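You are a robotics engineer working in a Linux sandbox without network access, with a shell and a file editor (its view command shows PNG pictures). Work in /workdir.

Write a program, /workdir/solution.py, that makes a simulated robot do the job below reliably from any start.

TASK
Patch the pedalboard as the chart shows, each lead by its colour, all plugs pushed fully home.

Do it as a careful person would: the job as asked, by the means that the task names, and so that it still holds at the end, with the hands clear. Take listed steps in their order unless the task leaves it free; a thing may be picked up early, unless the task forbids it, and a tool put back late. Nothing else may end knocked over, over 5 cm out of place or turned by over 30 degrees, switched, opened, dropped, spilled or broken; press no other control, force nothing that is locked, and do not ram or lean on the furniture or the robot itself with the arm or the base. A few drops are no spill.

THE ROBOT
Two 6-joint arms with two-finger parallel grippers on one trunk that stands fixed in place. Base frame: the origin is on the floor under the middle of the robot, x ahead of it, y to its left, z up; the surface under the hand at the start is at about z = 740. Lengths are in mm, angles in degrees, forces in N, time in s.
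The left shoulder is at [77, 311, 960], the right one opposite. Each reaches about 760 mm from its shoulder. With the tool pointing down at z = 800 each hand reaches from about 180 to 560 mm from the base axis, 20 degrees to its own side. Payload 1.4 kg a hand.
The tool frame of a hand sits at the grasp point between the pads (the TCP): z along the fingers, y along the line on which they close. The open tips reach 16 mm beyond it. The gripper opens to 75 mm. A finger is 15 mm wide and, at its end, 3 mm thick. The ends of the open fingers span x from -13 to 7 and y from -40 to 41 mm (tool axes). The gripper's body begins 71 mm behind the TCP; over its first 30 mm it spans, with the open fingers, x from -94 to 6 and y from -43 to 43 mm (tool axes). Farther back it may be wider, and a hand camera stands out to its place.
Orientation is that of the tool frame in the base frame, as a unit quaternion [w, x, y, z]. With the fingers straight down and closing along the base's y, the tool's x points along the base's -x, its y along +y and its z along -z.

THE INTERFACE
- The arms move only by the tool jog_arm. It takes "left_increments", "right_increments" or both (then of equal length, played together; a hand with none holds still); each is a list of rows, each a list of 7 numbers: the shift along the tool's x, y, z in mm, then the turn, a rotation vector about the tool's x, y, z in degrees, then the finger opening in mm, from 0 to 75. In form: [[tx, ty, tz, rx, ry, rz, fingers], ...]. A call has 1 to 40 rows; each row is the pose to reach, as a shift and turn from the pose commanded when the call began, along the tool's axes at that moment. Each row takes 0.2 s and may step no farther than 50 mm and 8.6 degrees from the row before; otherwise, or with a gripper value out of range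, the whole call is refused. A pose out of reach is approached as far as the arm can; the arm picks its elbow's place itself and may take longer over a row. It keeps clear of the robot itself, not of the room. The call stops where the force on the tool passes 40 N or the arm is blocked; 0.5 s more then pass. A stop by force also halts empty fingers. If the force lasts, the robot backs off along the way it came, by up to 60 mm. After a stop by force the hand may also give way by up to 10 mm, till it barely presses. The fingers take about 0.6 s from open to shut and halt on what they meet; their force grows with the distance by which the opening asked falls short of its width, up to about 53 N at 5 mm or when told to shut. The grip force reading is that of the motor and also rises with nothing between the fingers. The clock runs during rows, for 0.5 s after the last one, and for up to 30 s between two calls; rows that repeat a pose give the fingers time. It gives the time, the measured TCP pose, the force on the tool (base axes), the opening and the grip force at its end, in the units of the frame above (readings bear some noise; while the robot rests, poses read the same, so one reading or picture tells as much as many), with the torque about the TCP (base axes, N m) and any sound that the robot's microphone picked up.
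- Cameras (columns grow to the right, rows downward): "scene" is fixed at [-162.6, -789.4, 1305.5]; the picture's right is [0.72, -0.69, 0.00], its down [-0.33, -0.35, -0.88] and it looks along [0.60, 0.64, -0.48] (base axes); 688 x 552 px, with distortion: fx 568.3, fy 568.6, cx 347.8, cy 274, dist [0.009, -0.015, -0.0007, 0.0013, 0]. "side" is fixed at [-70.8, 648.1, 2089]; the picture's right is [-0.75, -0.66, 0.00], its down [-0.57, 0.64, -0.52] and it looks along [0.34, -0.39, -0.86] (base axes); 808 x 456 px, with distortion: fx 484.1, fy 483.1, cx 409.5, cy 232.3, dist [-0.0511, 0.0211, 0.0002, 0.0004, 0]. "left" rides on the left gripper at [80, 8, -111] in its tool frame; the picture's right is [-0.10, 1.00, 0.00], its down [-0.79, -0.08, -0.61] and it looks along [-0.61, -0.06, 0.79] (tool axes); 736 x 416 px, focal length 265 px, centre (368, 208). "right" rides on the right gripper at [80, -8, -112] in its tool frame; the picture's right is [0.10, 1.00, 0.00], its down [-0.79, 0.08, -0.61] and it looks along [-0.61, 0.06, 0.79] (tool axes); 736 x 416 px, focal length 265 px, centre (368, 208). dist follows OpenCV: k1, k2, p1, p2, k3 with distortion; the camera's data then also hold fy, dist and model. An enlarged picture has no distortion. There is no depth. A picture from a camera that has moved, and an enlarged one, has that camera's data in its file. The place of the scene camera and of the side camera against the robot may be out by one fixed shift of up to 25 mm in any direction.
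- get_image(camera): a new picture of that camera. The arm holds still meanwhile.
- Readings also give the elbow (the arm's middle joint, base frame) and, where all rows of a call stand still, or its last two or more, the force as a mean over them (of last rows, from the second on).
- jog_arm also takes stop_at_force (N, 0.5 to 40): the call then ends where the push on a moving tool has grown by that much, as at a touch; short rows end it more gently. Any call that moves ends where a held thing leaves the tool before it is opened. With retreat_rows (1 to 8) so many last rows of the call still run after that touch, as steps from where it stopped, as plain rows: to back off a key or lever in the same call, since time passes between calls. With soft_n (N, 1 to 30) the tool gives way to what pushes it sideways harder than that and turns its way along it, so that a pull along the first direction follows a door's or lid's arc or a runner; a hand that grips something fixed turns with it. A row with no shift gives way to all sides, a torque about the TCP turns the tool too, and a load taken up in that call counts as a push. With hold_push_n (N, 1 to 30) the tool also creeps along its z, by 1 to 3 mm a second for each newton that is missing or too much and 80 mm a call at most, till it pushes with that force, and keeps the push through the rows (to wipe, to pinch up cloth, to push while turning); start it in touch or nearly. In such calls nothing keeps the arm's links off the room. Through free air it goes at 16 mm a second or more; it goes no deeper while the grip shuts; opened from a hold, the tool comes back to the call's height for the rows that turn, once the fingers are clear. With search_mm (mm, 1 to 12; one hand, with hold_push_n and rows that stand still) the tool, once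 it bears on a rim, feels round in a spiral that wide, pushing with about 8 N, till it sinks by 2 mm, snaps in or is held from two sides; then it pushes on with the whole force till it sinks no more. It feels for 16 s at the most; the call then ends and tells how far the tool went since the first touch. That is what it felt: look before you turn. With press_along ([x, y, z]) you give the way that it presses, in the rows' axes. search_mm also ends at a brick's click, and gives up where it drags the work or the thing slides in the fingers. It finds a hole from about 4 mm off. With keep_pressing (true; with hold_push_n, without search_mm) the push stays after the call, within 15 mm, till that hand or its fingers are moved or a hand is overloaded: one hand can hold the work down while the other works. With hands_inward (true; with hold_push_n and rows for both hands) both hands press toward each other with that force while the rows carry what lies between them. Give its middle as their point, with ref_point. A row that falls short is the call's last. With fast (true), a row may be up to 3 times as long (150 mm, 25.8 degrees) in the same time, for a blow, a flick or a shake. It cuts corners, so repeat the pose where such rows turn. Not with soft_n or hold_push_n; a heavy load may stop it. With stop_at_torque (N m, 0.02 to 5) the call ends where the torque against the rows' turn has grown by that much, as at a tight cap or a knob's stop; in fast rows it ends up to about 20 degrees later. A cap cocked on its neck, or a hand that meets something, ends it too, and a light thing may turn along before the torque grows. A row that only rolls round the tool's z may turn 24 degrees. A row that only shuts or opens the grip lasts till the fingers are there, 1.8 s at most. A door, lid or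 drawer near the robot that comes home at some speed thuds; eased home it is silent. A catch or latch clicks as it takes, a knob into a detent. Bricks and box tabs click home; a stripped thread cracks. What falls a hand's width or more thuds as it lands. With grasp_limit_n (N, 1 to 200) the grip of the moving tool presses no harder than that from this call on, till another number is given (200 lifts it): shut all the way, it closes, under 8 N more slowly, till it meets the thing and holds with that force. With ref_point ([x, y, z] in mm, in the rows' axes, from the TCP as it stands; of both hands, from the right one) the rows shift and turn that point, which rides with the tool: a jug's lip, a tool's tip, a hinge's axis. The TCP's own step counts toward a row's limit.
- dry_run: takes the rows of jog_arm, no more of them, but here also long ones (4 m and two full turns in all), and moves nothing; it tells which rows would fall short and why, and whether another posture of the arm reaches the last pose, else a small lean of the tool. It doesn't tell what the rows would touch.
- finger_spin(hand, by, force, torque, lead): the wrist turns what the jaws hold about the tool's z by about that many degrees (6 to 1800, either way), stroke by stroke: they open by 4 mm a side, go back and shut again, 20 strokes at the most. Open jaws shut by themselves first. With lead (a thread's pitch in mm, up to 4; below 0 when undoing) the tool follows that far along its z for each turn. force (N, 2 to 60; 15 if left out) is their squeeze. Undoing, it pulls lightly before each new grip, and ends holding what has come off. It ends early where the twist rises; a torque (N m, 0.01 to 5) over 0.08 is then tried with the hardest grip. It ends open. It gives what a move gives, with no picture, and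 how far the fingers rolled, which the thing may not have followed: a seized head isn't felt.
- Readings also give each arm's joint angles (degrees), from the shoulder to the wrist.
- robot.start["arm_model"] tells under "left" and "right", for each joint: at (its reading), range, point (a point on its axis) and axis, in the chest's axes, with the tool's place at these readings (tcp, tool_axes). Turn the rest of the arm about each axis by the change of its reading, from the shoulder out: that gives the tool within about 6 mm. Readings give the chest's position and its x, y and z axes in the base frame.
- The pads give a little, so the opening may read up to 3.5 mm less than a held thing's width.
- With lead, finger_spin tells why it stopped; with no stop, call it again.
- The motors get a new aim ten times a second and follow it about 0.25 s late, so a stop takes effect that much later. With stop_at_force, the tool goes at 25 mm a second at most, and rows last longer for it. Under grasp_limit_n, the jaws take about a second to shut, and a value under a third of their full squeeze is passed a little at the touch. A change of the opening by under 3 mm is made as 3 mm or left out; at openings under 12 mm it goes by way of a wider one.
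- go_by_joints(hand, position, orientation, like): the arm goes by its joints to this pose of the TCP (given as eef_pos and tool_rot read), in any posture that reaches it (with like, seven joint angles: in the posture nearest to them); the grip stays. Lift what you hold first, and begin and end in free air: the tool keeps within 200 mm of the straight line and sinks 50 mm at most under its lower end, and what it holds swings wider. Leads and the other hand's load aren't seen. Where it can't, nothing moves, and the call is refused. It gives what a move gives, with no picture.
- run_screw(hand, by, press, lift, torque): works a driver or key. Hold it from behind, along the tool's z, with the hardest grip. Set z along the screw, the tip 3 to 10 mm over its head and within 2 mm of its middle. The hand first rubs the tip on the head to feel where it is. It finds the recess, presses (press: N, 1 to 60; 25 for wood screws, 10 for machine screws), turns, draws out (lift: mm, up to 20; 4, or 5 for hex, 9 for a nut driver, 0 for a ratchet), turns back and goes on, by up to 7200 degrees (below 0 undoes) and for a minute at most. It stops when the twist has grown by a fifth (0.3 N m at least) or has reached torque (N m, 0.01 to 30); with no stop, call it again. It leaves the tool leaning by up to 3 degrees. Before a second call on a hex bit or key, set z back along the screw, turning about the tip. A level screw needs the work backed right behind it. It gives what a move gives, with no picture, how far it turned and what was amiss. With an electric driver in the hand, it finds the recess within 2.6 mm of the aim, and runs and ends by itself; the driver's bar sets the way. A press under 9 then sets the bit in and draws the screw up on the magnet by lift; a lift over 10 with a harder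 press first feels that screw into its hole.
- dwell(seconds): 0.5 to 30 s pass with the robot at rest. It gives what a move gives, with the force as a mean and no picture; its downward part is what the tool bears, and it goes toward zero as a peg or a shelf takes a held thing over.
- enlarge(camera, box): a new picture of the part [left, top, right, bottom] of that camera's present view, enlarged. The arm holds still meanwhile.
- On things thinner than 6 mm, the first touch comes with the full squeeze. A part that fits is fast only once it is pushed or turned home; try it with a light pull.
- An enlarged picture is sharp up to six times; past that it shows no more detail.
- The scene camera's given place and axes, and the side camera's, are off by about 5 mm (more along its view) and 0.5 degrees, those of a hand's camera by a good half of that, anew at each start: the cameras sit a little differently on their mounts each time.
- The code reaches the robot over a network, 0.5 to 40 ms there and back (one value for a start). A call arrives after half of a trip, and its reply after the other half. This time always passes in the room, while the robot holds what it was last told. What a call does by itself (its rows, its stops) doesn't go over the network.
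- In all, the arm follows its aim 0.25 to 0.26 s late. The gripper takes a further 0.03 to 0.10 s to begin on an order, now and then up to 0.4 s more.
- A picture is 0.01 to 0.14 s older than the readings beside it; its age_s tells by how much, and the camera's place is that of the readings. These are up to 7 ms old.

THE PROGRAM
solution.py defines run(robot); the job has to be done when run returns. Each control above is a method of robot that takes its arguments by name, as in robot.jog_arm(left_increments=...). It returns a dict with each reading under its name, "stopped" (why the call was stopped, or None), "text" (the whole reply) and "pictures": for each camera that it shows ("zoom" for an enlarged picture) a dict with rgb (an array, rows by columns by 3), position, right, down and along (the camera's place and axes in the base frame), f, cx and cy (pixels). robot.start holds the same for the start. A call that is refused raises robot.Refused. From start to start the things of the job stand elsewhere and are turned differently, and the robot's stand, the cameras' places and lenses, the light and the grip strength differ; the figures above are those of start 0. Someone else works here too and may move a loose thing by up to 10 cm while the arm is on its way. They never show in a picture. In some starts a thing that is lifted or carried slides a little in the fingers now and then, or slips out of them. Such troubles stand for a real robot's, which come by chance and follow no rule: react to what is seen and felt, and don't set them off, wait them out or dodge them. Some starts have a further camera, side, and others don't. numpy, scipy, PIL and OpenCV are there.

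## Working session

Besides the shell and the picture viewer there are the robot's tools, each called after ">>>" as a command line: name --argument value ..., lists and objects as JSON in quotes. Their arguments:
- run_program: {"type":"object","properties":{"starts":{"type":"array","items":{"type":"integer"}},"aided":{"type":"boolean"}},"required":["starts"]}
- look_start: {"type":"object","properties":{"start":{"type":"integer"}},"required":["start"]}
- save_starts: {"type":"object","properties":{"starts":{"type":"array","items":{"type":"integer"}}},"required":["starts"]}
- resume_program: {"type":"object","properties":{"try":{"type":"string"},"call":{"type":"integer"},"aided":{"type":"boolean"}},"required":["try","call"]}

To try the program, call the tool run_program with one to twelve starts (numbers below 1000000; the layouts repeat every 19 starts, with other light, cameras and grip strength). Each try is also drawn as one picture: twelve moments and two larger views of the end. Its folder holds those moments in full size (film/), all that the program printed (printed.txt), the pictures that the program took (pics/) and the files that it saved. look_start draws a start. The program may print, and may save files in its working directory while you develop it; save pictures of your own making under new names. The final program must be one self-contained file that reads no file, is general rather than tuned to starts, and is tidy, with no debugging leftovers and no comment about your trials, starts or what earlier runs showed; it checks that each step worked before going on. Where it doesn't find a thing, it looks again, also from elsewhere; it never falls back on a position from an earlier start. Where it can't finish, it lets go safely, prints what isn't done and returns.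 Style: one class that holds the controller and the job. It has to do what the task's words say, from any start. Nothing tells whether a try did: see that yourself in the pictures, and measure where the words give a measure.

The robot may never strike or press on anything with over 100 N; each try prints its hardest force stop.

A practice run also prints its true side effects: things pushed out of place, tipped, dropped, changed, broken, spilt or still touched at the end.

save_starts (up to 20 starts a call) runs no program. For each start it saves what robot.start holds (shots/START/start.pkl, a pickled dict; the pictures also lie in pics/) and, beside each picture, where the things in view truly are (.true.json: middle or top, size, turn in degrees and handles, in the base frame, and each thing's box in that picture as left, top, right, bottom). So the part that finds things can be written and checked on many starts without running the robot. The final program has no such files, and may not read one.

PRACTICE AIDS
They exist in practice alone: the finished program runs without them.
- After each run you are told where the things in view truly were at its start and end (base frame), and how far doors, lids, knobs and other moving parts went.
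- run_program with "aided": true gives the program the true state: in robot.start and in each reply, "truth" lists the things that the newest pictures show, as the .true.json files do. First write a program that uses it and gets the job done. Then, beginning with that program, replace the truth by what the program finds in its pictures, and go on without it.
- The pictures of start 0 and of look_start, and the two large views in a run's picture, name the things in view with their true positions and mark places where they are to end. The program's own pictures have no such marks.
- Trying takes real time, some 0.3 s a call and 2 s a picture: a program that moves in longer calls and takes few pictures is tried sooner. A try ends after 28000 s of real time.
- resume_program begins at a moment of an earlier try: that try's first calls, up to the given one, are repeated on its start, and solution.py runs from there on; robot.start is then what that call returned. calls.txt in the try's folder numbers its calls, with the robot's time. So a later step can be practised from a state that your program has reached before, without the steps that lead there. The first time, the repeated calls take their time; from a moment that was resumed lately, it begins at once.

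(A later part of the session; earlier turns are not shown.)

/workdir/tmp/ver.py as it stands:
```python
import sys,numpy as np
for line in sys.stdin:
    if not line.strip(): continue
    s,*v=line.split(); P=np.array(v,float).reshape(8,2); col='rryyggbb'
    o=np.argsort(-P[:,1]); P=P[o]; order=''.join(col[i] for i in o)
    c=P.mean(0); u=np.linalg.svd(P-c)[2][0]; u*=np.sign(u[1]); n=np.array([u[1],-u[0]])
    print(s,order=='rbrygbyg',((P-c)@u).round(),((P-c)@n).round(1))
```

>>> run_program --starts '[150,151,152,153,154,155,156,157,158,159]' --aided false

```text
start 150: the program ran to its end; ended at 1831 s after 2160 calls; force stops 0; side effects: none; picture: runs/060_start150/film.png
truly, at the start (base frame, mm): red pedal lead middle [409.0, 488.0, 744.0]; red patch plug middle [318.0, 502.0, 747.0], turned -113.0 degrees; red patch plug middle [302.0, 463.0, 747.0], turned -113.0 degrees; yellow pedal lead middle [427.0, -462.0, 743.0]; yellow patch plug middle [317.0, -447.0, 747.0], turned -87.0 degrees; yellow patch plug middle [319.0, -488.0, 747.0], turned -87.0 degrees; green pedal lead middle [494.0, -571.0, 743.0]; green patch plug middle [387.0, -543.0, 747.0], turned -94.0 degrees; green patch plug middle [384.0, -585.0, 747.0], turned -94.0 degrees; blue pedal lead middle [574.0, 488.0, 743.0]; blue patch plug middle [464.0, 486.0, 748.0], turned -78.0 degrees; blue patch plug middle [472.0, 445.0, 747.0], turned -78.0 degrees
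truly, at the end (base frame, mm): red pedal lead middle [296.0, 94.0, 785.0]; red patch plug middle [401.0, 76.0, 787.0], turned 95.0 degrees; red patch plug middle [392.0, 175.0, 787.0], turned 96.0 degrees; yellow pedal lead middle [313.0, -51.0, 765.0]; yellow patch plug middle [420.0, -123.0, 787.0], turned 95.0 degrees; yellow patch plug middle [405.0, 36.0, 787.0], turned 96.0 degrees; green pedal lead middle [314.0, -99.0, 767.0]; green patch plug middle [423.0, -163.0, 787.0], turned 95.0 degrees; green patch plug middle [410.0, -24.0, 787.0], turned 96.0 degrees; blue pedal lead middle [314.0, 28.0, 763.0]; blue patch plug middle [414.0, -63.0, 787.0], turned 95.0 degrees; blue patch plug middle [396.0, 136.0, 787.0], turned 96.0 degrees
truly, parts that move: teal box right front ear turns from 90 (shut) to 0 (open) degrees: -0 at the start, -0 to -0 on the way, -0 at the end; teal box right side turns from 90 (shut) to 0 (open) degrees: 0 at the start, 0 to 0 on the way, 0 at the end; teal box right back ear turns from 90 (shut) to 0 (open) degrees: 0 at the start, 0 to 0 on the way, 0 at the end
All four leads are patched and their plugs are home.

start 151: the program ran to its end; ended at 2125 s after 2478 calls; force stops 0; side effects: none; picture: runs/060_start151/film.png
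truly, at the start (base frame, mm): red pedal lead middle [426.0, 575.0, 743.0]; red patch plug middle [315.0, 565.0, 747.0], turned -74.0 degrees; red patch plug middle [327.0, 524.0, 747.0], turned -74.0 degrees; yellow pedal lead middle [398.0, -450.0, 743.0]; yellow patch plug middle [287.0, -442.0, 747.0], turned -83.0 degrees; yellow patch plug middle [292.0, -484.0, 747.0], turned -83.0 degrees; green pedal lead middle [507.0, -591.0, 743.0]; green patch plug middle [408.0, -540.0, 747.0], turned -106.0 degrees; green patch plug middle [396.0, -581.0, 747.0], turned -106.0 degrees; blue pedal lead middle [581.0, 477.0, 743.0]; blue patch plug middle [485.0, 423.0, 747.0], turned -50.0 degrees; blue patch plug middle [511.0, 391.0, 747.0], turned -50.0 degrees; pedalboard middle [438.0, -47.0, 789.0], turned -84.0 degrees; patching work board middle [423.0, -49.0, 751.0], turned -84.0 degrees
truly, at the end (base frame, mm): red pedal lead middle [268.0, 51.0, 768.0]; red patch plug middle [378.0, 16.0, 787.0], turned 96.0 degrees; red patch plug middle [367.0, 116.0, 787.0], turned 97.0 degrees; yellow pedal lead middle [295.0, -123.0, 772.0]; yellow patch plug middle [399.0, -182.0, 787.0], turned 96.0 degrees; yellow patch plug middle [382.0, -24.0, 787.0], turned -81.0 degrees; green pedal lead middle [295.0, -157.0, 766.0]; green patch plug middle [404.0, -222.0, 787.0], turned 96.0 degrees; green patch plug middle [389.0, -83.0, 787.0], turned 97.0 degrees; blue pedal lead middle [291.0, -32.0, 766.0]; blue patch plug middle [393.0, -123.0, 787.0], turned 96.0 degrees; blue patch plug middle [372.0, 76.0, 787.0], turned 97.0 degrees
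truly, parts that move: teal box inner wall turns from 90 (shut) to 0 (open) degrees: 0 at the start, 0 to 0 on the way, 0 at the end; teal box wall top turns from 90 (shut) to 0 (open) degrees: -0 at the start, -0 to -0 on the way, -0 at the end; teal box front wall turns from 90 (shut) to 0 (open) degrees: -0 at the start, -0 to -0 on the way, -0 at the end; teal box right front ear turns from 90 (shut) to 0 (open) degrees: -0 at the start, -0 to -0 on the way, -0 at the end; teal box right side turns from 90 (shut) to 0 (open) degrees: 0 at the start, 0 to 0 on the way, 0 at the end
All four leads are patched and their plugs are home.

start 152: the program ran to its end; ended at 1631 s after 1909 calls; force stops 0; side effects: none; picture: runs/060_start152/film.png
truly, at the start (base frame, mm): red pedal lead middle [406.0, 579.0, 749.0]; red patch plug middle [305.0, 590.0, 749.0], turned 77.0 degrees; red patch plug middle [299.0, 556.0, 747.0], turned 107.0 degrees; yellow pedal lead middle [434.0, -488.0, 743.0]; yellow patch plug middle [333.0, -442.0, 747.0], turned -104.0 degrees; yellow patch plug middle [323.0, -482.0, 747.0], turned -104.0 degrees; green pedal lead middle [519.0, -590.0, 743.0]; green patch plug middle [419.0, -541.0, 747.0], turned -105.0 degrees; green patch plug middle [408.0, -582.0, 747.0], turned -105.0 degrees; blue pedal lead middle [416.0, 491.0, 743.0]; blue patch plug middle [311.0, 454.0, 747.0], turned -60.0 degrees; blue patch plug middle [332.0, 418.0, 747.0], turned -60.0 degrees
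truly, at the end (base frame, mm): red pedal lead middle [303.0, 91.0, 777.0]; red patch plug middle [405.0, 52.0, 787.0], turned -85.0 degrees; red patch plug middle [396.0, 151.0, 787.0], turned -84.0 degrees; yellow pedal lead middle [315.0, -75.0, 765.0]; yellow patch plug middle [422.0, -147.0, 787.0], turned 95.0 degrees; yellow patch plug middle [408.0, 12.0, 787.0], turned 96.0 degrees; green pedal lead middle [317.0, -124.0, 766.0]; green patch plug middle [426.0, -187.0, 787.0], turned 95.0 degrees; green patch plug middle [413.0, -48.0, 787.0], turned 96.0 degrees; blue pedal lead middle [315.0, 13.0, 767.0]; blue patch plug middle [417.0, -87.0, 787.0], turned 94.0 degrees; blue patch plug middle [399.0, 112.0, 787.0], turned 96.0 degrees
All four leads are patched and their plugs are home.

start 153: the program ran to its end; ended at 2045 s after 2372 calls; force stops 0; side effects: none; picture: runs/060_start153/film.png
truly, at the start (base frame, mm): red pedal lead middle [572.0, 430.0, 745.0]; red patch plug middle [464.0, 465.0, 747.0], turned -98.0 degrees; red patch plug middle [463.0, 422.0, 747.0], turned -98.0 degrees; yellow pedal lead middle [592.0, -513.0, 744.0]; yellow patch plug middle [481.0, -527.0, 747.0], turned -72.0 degrees; yellow patch plug middle [494.0, -568.0, 747.0], turned -72.0 degrees; green pedal lead middle [468.0, -517.0, 743.0]; green patch plug middle [361.0, -545.0, 747.0], turned -65.0 degrees; green patch plug middle [379.0, -583.0, 747.0], turned -65.0 degrees; blue pedal lead middle [566.0, 368.0, 746.0]; blue patch plug middle [459.0, 355.0, 747.0], turned -71.0 degrees; blue patch plug middle [467.0, 312.0, 747.0], turned -69.0 degrees
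truly, at the end (base frame, mm): red pedal lead middle [372.0, 57.0, 773.0]; red patch plug middle [470.0, 13.0, 787.0], turned -88.0 degrees; red patch plug middle [467.0, 113.0, 787.0], turned -87.0 degrees; yellow pedal lead middle [374.0, -110.0, 773.0]; yellow patch plug middle [472.0, -27.0, 787.0], turned -87.0 degrees; yellow patch plug middle [478.0, -187.0, 787.0], turned -88.0 degrees; green pedal lead middle [374.0, -158.0, 771.0]; green patch plug middle [480.0, -227.0, 787.0], turned 92.0 degrees; green patch plug middle [474.0, -87.0, 787.0], turned 93.0 degrees; blue pedal lead middle [400.0, -17.0, 776.0]; blue patch plug middle [476.0, -127.0, 787.0], turned 92.0 degrees; blue patch plug middle [468.0, 73.0, 787.0], turned 92.0 degrees
truly, parts that move: teal box left front ear turns from 90 (shut) to 0 (open) degrees: -0 at the start, -0 to -0 on the way, -0 at the end; teal box inner wall turns from 90 (shut) to 0 (open) degrees: 0 at the start, 0 to 0 on the way, 0 at the end; teal box front wall turns from 90 (shut) to 0 (open) degrees: -0 at the start, -0 to -0 on the way, -0 at the end; teal box right side turns from 90 (shut) to 0 (open) degrees: 0 at the start, 0 to 0 on the way, 0 at the end; teal box wall top turns from 90 (shut) to 0 (open) degrees: -0 at the start, -0 to -0 on the way, -0 at the end; teal box right front ear turns from 90 (shut) to 0 (open) degrees: -0 at the start, -0 to -0 on the way, -0 at the end
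All four leads are patched and their plugs are home.

start 154: the program ran to its end; ended at 1609 s after 1963 calls; force stops 0; side effects: none; picture: runs/060_start154/film.png
truly, at the start (base frame, mm): red pedal lead middle [378.0, 569.0, 743.0]; red patch plug middle [275.0, 529.0, 747.0], turned -58.0 degrees; red patch plug middle [297.0, 493.0, 747.0], turned -58.0 degrees; yellow pedal lead middle [454.0, -501.0, 743.0]; yellow patch plug middle [364.0, -434.0, 747.0], turned -116.0 degrees; yellow patch plug middle [347.0, -472.0, 747.0], turned -116.0 degrees; green pedal lead middle [520.0, -572.0, 745.0]; green patch plug middle [411.0, -554.0, 747.0], turned -91.0 degrees; green patch plug middle [410.0, -592.0, 747.0], turned -89.0 degrees; blue pedal lead middle [587.0, 494.0, 743.0]; blue patch plug middle [479.0, 468.0, 747.0], turned -66.0 degrees; blue patch plug middle [497.0, 430.0, 747.0], turned -66.0 degrees; pedalboard middle [447.0, -43.0, 789.0], turned -105.0 degrees; patching work board middle [432.0, -39.0, 751.0], turned -105.0 degrees
truly, at the end (base frame, mm): red pedal lead middle [326.0, 112.0, 764.0]; red patch plug middle [414.0, 39.0, 787.0], turned 74.0 degrees; red patch plug middle [440.0, 135.0, 787.0], turned 75.0 degrees; yellow pedal lead middle [286.0, -49.0, 764.0]; yellow patch plug middle [360.0, -154.0, 787.0], turned 74.0 degrees; yellow patch plug middle [403.0, 0.0, 787.0], turned 75.0 degrees; green pedal lead middle [272.0, -95.0, 766.0]; green patch plug middle [351.0, -193.0, 787.0], turned 74.0 degrees; green patch plug middle [387.0, -58.0, 787.0], turned 75.0 degrees; blue pedal lead middle [315.0, 24.0, 763.0]; blue patch plug middle [377.0, -96.0, 787.0], turned 74.0 degrees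; blue patch plug middle [430.0, 96.0, 787.0], turned 75.0 degrees
truly, parts that move: teal box inner wall turns from 90 (shut) to 0 (open) degrees: 0 at the start, 0 to 0 on the way, 0 at the end; teal box front wall turns from 90 (shut) to 0 (open) degrees: -0 at the start, -0 to -0 on the way, -0 at the end; teal box right front ear turns from 90 (shut) to 0 (open) degrees: -0 at the start, -0 to -0 on the way, -0 at the end; teal box right side turns from 90 (shut) to 0 (open) degrees: 0 at the start, 0 to 0 on the way, 0 at the end
All four leads are patched and their plugs are home.

start 155: the program ran to its end; ended at 1832 s after 2185 calls; force stops 0; side effects: none; picture: runs/060_start155/film.png
truly, at the start (base frame, mm): red pedal lead middle [526.0, 519.0, 744.0]; red patch plug middle [422.0, 558.0, 747.0], turned -100.0 degrees; red patch plug middle [415.0, 517.0, 748.0], turned -100.0 degrees; yellow pedal lead middle [600.0, -340.0, 743.0]; yellow patch plug middle [490.0, -355.0, 747.0], turned -71.0 degrees; yellow patch plug middle [503.0, -395.0, 747.0], turned -71.0 degrees; green pedal lead middle [387.0, -512.0, 743.0]; green patch plug middle [286.0, -468.0, 747.0], turned -102.0 degrees; green patch plug middle [276.0, -509.0, 747.0], turned -103.0 degrees; blue pedal lead middle [406.0, 495.0, 743.0]; blue patch plug middle [299.0, 465.0, 747.0], turned -64.0 degrees; blue patch plug middle [318.0, 428.0, 747.0], turned -64.0 degrees; pedalboard middle [478.0, -53.0, 789.0], turned -86.0 degrees; patching work board middle [463.0, -54.0, 751.0], turned -86.0 degrees
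truly, at the end (base frame, mm): red pedal lead middle [314.0, 53.0, 765.0]; red patch plug middle [422.0, 13.0, 787.0], turned 93.0 degrees; red patch plug middle [415.0, 112.0, 787.0], turned 94.0 degrees; yellow pedal lead middle [329.0, -111.0, 766.0]; yellow patch plug middle [435.0, -186.0, 787.0], turned 93.0 degrees; yellow patch plug middle [424.0, -27.0, 787.0], turned 94.0 degrees; green pedal lead middle [330.0, -161.0, 767.0]; green patch plug middle [437.0, -226.0, 787.0], turned 93.0 degrees; green patch plug middle [428.0, -87.0, 787.0], turned 94.0 degrees; blue pedal lead middle [353.0, -47.0, 769.0]; blue patch plug middle [431.0, -127.0, 787.0], turned 93.0 degrees; blue patch plug middle [418.0, 73.0, 787.0], turned 95.0 degrees
truly, parts that move: teal box back wall turns from 90 (shut) to 0 (open) degrees: -0 at the start, -0 to -0 on the way, -0 at the end; teal box inner wall turns from 90 (shut) to 0 (open) degrees: 0 at the start, 0 to 0 on the way, 0 at the end; teal box wall top turns from 90 (shut) to 0 (open) degrees: -0 at the start, -0 to -0 on the way, -0 at the end; teal box front wall turns from 90 (shut) to 0 (open) degrees: -0 at the start, -0 to -0 on the way, -0 at the end; teal box right front ear turns from 90 (shut) to 0 (open) degrees: -0 at the start, -0 to -0 on the way, -0 at the end
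All four leads are patched and their plugs are home.

start 156: the program ran to its end; ended at 2053 s after 2318 calls; force stops 0; side effects: none; picture: runs/060_start156/film.png
truly, at the start (base frame, mm): red pedal lead middle [510.0, 527.0, 743.0]; red patch plug middle [400.0, 544.0, 747.0], turned -88.0 degrees; red patch plug middle [402.0, 502.0, 747.0], turned -88.0 degrees; yellow pedal lead middle [537.0, -414.0, 743.0]; yellow patch plug middle [428.0, -434.0, 747.0], turned -69.0 degrees; yellow patch plug middle [443.0, -473.0, 747.0], turned -69.0 degrees; green pedal lead middle [617.0, -590.0, 743.0]; green patch plug middle [519.0, -536.0, 747.0], turned -108.0 degrees; green patch plug middle [507.0, -576.0, 747.0], turned -108.0 degrees; blue pedal lead middle [631.0, 428.0, 743.0]; blue patch plug middle [526.0, 463.0, 747.0], turned -98.0 degrees; blue patch plug middle [520.0, 422.0, 747.0], turned -98.0 degrees; pedalboard middle [530.0, -45.0, 789.0], turned -105.0 degrees; patching work board middle [516.0, -41.0, 751.0], turned -105.0 degrees
truly, at the end (base frame, mm): red pedal lead middle [481.0, 104.0, 791.0]; red patch plug middle [525.0, 133.0, 787.0], turned -105.0 degrees; red patch plug middle [499.0, 37.0, 787.0], turned 74.0 degrees; yellow pedal lead middle [372.0, -55.0, 764.0]; yellow patch plug middle [447.0, -157.0, 787.0], turned 74.0 degrees; yellow patch plug middle [489.0, -3.0, 787.0], turned 75.0 degrees; green pedal lead middle [357.0, -99.0, 766.0]; green patch plug middle [437.0, -195.0, 787.0], turned 74.0 degrees; green patch plug middle [473.0, -60.0, 787.0], turned 75.0 degrees; blue pedal lead middle [428.0, 13.0, 771.0]; blue patch plug middle [515.0, 94.0, 787.0], turned 75.0 degrees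; blue patch plug middle [463.0, -99.0, 787.0], turned 74.0 degrees
truly, parts that move: teal box right front ear turns from 90 (shut) to 0 (open) degrees: -0 at the start, -0 to -0 on the way, -0 at the end; teal box right side turns from 90 (shut) to 0 (open) degrees: 0 at the start, 0 to 0 on the way, 0 at the end; teal box right back ear turns from 90 (shut) to 0 (open) degrees: 0 at the start, 0 to 0 on the way, 0 at the end; teal box right lid wing turns from 90 (shut) to 0 (open) degrees: 0 at the start, 0 to 0 on the way, 0 at the end
All four leads are patched and their plugs are home.

start 157: the program ran to its end; ended at 1668 s after 1960 calls; force stops 0; side effects: none; picture: runs/060_start157/film.png
truly, at the start (base frame, mm): red pedal lead middle [394.0, 434.0, 743.0]; red patch plug middle [310.0, 507.0, 747.0], turned -120.0 degrees; red patch plug middle [289.0, 470.0, 747.0], turned -120.0 degrees; yellow pedal lead middle [601.0, -411.0, 743.0]; yellow patch plug middle [497.0, -371.0, 747.0], turned -100.0 degrees; yellow patch plug middle [490.0, -412.0, 747.0], turned -100.0 degrees; green pedal lead middle [436.0, -496.0, 743.0]; green patch plug middle [330.0, -462.0, 747.0], turned -97.0 degrees; green patch plug middle [325.0, -504.0, 747.0], turned -97.0 degrees; blue pedal lead middle [640.0, 505.0, 743.0]; blue patch plug middle [533.0, 473.0, 747.0], turned -63.0 degrees; blue patch plug middle [552.0, 436.0, 747.0], turned -63.0 degrees
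truly, at the end (base frame, mm): red pedal lead middle [297.0, 109.0, 765.0]; red patch plug middle [393.0, 47.0, 787.0], turned 82.0 degrees; red patch plug middle [407.0, 146.0, 787.0], turned 82.0 degrees; yellow pedal lead middle [278.0, -56.0, 764.0]; yellow patch plug middle [364.0, -151.0, 787.0], turned 81.0 degrees; yellow patch plug middle [387.0, 7.0, 787.0], turned 82.0 degrees; green pedal lead middle [268.0, -104.0, 766.0]; green patch plug middle [359.0, -190.0, 787.0], turned 81.0 degrees; green patch plug middle [379.0, -52.0, 787.0], turned 82.0 degrees; blue pedal lead middle [299.0, 28.0, 762.0]; blue patch plug middle [373.0, -91.0, 787.0], turned 81.0 degrees; blue patch plug middle [401.0, 106.0, 787.0], turned 82.0 degrees
All four leads are patched and their plugs are home.

start 158: the program ran to its end; ended at 1516 s after 1860 calls; force stops 0; side effects: none; picture: runs/060_start158/film.png
truly, at the start (base frame, mm): red pedal lead middle [538.0, 536.0, 744.0]; red patch plug middle [429.0, 556.0, 747.0], turned -89.0 degrees; red patch plug middle [428.0, 513.0, 747.0], turned -89.0 degrees; yellow pedal lead middle [543.0, -519.0, 743.0]; yellow patch plug middle [452.0, -453.0, 747.0], turned -116.0 degrees; yellow patch plug middle [435.0, -491.0, 747.0], turned -115.0 degrees; green pedal lead middle [577.0, -556.0, 745.0]; green patch plug middle [469.0, -537.0, 747.0], turned -91.0 degrees; green patch plug middle [467.0, -580.0, 747.0], turned -87.0 degrees; blue pedal lead middle [409.0, 492.0, 743.0]; blue patch plug middle [303.0, 458.0, 747.0], turned -62.0 degrees; blue patch plug middle [323.0, 421.0, 747.0], turned -62.0 degrees; pedalboard middle [479.0, 48.0, 789.0], turned -102.0 degrees;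 patching work board middle [464.0, 51.0, 751.0], turned -102.0 degrees
truly, at the end (base frame, mm): red pedal lead middle [347.0, 198.0, 772.0]; red patch plug middle [442.0, 128.0, 787.0], turned 78.0 degrees; red patch plug middle [462.0, 226.0, 787.0], turned 79.0 degrees; yellow pedal lead middle [338.0, 29.0, 777.0]; yellow patch plug middle [402.0, -68.0, 787.0], turned 78.0 degrees; yellow patch plug middle [434.0, 89.0, 787.0], turned 79.0 degrees; green pedal lead middle [309.0, -15.0, 763.0]; green patch plug middle [393.0, -107.0, 787.0], turned 78.0 degrees; green patch plug middle [422.0, 30.0, 787.0], turned 79.0 degrees; blue pedal lead middle [344.0, 106.0, 763.0]; blue patch plug middle [414.0, -9.0, 787.0], turned 78.0 degrees; blue patch plug middle [454.0, 187.0, 787.0], turned 79.0 degrees
All four leads are patched and their plugs are home.

start 159: the program ran to its end; ended at 1754 s after 1987 calls; force stops 0; side effects: none; picture: runs/060_start159/film.png
truly, at the start (base frame, mm): red pedal lead middle [643.0, 625.0, 743.0]; red patch plug middle [538.0, 661.0, 747.0], turned -99.0 degrees; red patch plug middle [532.0, 620.0, 747.0], turned -99.0 degrees; yellow pedal lead middle [679.0, -311.0, 743.0]; yellow patch plug middle [574.0, -275.0, 747.0], turned -98.0 degrees; yellow patch plug middle [568.0, -317.0, 747.0], turned -98.0 degrees; green pedal lead middle [553.0, -369.0, 743.0]; green patch plug middle [442.0, -366.0, 747.0], turned -81.0 degrees; green patch plug middle [449.0, -408.0, 747.0], turned -81.0 degrees; blue pedal lead middle [557.0, 576.0, 743.0]; blue patch plug middle [446.0, 592.0, 747.0], turned -81.0 degrees; blue patch plug middle [452.0, 550.0, 747.0], turned -81.0 degrees
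truly, at the end (base frame, mm): red pedal lead middle [397.0, 280.0, 771.0]; red patch plug middle [500.0, 308.0, 787.0], turned 79.0 degrees; red patch plug middle [480.0, 210.0, 787.0], turned 78.0 degrees; yellow pedal lead middle [359.0, 112.0, 764.0]; yellow patch plug middle [440.0, 14.0, 787.0], turned 78.0 degrees; yellow patch plug middle [472.0, 170.0, 787.0], turned 79.0 degrees; green pedal lead middle [347.0, 66.0, 765.0]; green patch plug middle [432.0, -25.0, 787.0], turned 78.0 degrees; green patch plug middle [460.0, 111.0, 787.0], turned 79.0 degrees; blue pedal lead middle [383.0, 191.0, 764.0]; blue patch plug middle [452.0, 73.0, 787.0], turned 78.0 degrees; blue patch plug middle [492.0, 268.0, 787.0], turned 79.0 degrees
truly, parts that move: teal box front wall turns from 90 (shut) to 0 (open) degrees: -0 at the start, -0 to -0 on the way, -0 at the end; teal box right side turns from 90 (shut) to 0 (open) degrees: 0 at the start, 0 to 0 on the way, 0 at the end; teal box right back ear turns from 90 (shut) to 0 (open) degrees: 0 at the start, 0 to 0 on the way, 0 at the end
All four leads are patched and their plugs are home.
```

```bash
cd /workdir && python3 tmp/ver.py <<'E'
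150 401 76 392 175 420 -123 405 36 423 -163 410 -24 414 -63 396 136
151 378 16 367 116 399 -182 382 -24 404 -222 389 -83 393 -123 372 76
152 405 52 396 151 422 -147 408 12 426 -187 413 -48 417 -87 399 112
153 470 13 467 113 472 -27 478 -187 480 -227 474 -87 476 -127 468 73
154 414 39 440 135 360 -154 403 0 351 -193 387 -58 377 -96 430 96
155 422 13 415 112 435 -186 424 -27 437 -226 428 -87 431 -127 418 73
156 525 133 499 37 447 -157 489 -3 437 -195 473 -60 515 94 463 -99
157 393 47 407 146 364 -151 387 7 359 -190 379 -52 373 -91 401 106
158 442 128 462 226 402 -68 434 89 393 -107 422 30 414 -9 454 187
159 500 308 480 210 440 14 472 170 432 -25 460 111 452 73 492 268
E
ls runs/060_start156 runs/060_start156/film
```

```text
150 True [ 169.  130.   70.   30.  -30.  -70. -130. -170.] [-0.1  0.3 -0.2  0.1 -0.4  0.   0.5 -0.2]
151 True [ 170.  130.   70.   29.  -30.  -70. -129. -170.] [-0.2  0.4 -0.  -0.3  0.3 -0.  -0.4  0.3]
152 True [ 169.  130.   70.   30.  -30.  -70. -130. -170.] [ 0.2 -0.3  0.4 -0.1 -0.4  0.1 -0.2  0.3]
153 True [ 170.  130.   70.   30.  -30.  -70. -130. -170.] [ 0.4 -0.1 -0.4  0.  -0.3  0.2 -0.2  0.3]
154 True [ 170.  130.   70.   30.  -30.  -70. -130. -170.] [-0.2  0.5  0.1 -0.2 -0.2  0.2 -0.9  0.8]
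155 True [ 169.  130.   70.   30.  -30.  -70. -129. -169.] [-0.2  0.2  0.3 -0.3 -0.2  0.2  0.3 -0.3]
156 True [ 170.  130.   71.   29.  -30.  -70. -130. -170.] [-0.2  0.3 -0.3  0.4 -0.3  0.2 -0.2  0. ]
157 True [ 170.  130.   70.   30.  -30.  -69. -130. -169.] [ 0.  -0.2  0.2 -0.1  0.4 -0.  -0.4  0.2]
158 True [ 170.  130.   70.   30.  -30.  -70. -130. -170.] [-0.1 -0.1  0.   0.1  0.2  0.2  0.4 -0.6]
159 True [ 170.  130.   70.   29.  -31.  -70. -130. -170.] [-0.1  0.1 -0.1  0.1  0.2 -0.1 -0.  -0. ]
runs/060_start156:
calls.txt
film
film.png
pics
printed.txt
solution.py

runs/060_start156/film:
00_0s.png
01_52s.png
02_97s.png
03_194s.png
04_304s.png
05_477s.png
06_653s.png
07_810s.png
08_998s.png
09_1362s.png
10_1676s.png
11_2053s.png
```

View /workdir/runs/060_start156/film.png

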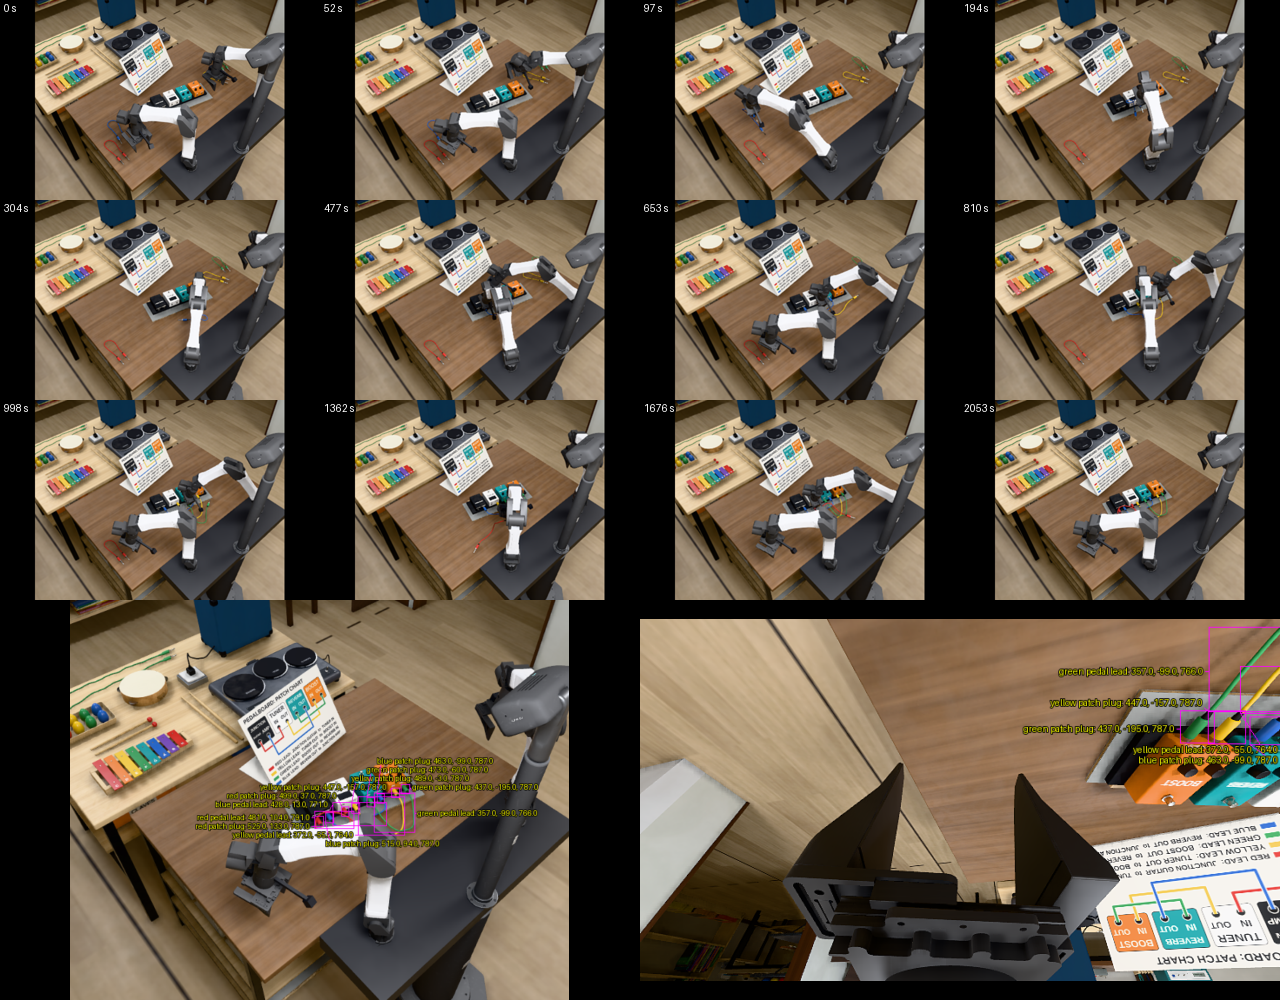

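```bash
cd /workdir && ls runs/060_start156/pics/*.png | tail -14; python3 - <<'E'
import glob,cv2,numpy as np
ims=[]
for s in range(150,160):
    fs=sorted([f for f in glob.glob(f'runs/060_start{s}/pics/*.png') if 'zoom' not in f and ('left' in f or 'right' in f)],key=lambda f:int(f.split('/')[-1].split('_')[0]))
    print(s,fs[-3:])
E
```

```text
runs/060_start156/pics/879_zoom.png
runs/060_start156/pics/887_right.png
runs/060_start156/pics/888_zoom.png
runs/060_start156/pics/895_zoom.png
runs/060_start156/pics/905_zoom.png
runs/060_start156/pics/911_zoom.png
runs/060_start156/pics/912_zoom.png
runs/060_start156/pics/941_right.png
runs/060_start156/pics/942_zoom.png
runs/060_start156/pics/951_right.png
runs/060_start156/pics/952_zoom.png
runs/060_start156/pics/965_right.png
runs/060_start156/pics/966_zoom.png
runs/060_start156/pics/988_left.png
150 ['runs/060_start150/pics/2203_left.png', 'runs/060_start150/pics/2213_right.png', 'runs/060_start150/pics/2219_right.png']
151 ['runs/060_start151/pics/2525_left.png', 'runs/060_start151/pics/2535_right.png', 'runs/060_start151/pics/2541_right.png']
152 ['runs/060_start152/pics/1950_left.png', 'runs/060_start152/pics/1960_right.png', 'runs/060_start152/pics/1966_right.png']
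153 ['runs/060_start153/pics/2418_left.png', 'runs/060_start153/pics/2428_right.png', 'runs/060_start153/pics/2434_right.png']
154 ['runs/060_start154/pics/2004_left.png', 'runs/060_start154/pics/2015_right.png', 'runs/060_start154/pics/2021_right.png']
155 ['runs/060_start155/pics/2230_left.png', 'runs/060_start155/pics/2240_right.png', 'runs/060_start155/pics/2246_right.png']
156 ['runs/060_start156/pics/2365_left.png', 'runs/060_start156/pics/2375_right.png', 'runs/060_start156/pics/2381_right.png']
157 ['runs/060_start157/pics/2002_left.png', 'runs/060_start157/pics/2012_right.png', 'runs/060_start157/pics/2018_right.png']
158 ['runs/060_start158/pics/1900_left.png', 'runs/060_start158/pics/1906_left.png', 'runs/060_start158/pics/1916_right.png']
159 ['runs/060_start159/pics/2033_left.png', 'runs/060_start159/pics/2039_left.png', 'runs/060_start159/pics/2045_left.png']
```

```bash
cd /workdir && python3 - <<'E'
import glob,cv2,numpy as np
ims=[]
for s in range(150,160):
    fs=sorted([f for f in glob.glob(f'runs/060_start{s}/pics/*.png') if 'zoom' not in f and ('left' in f or 'right' in f)],key=lambda f:int(f.split('/')[-1].split('_')[0]))
    im=cv2.imread(fs[-3]); im=cv2.resize(im[:300,100:640],None,fx=1.15,fy=1.15); cv2.putText(im,str(s),(5,25),0,0.8,(255,255,255),2); ims.append(im)
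ims+= [ims[0]*0]*2
cv2.imwrite('tmp/v.jpg',np.vstack([np.hstack(ims[i:i+3]) for i in range(0,12,3)]),[1,85])
E
```

```text
(no output)
```

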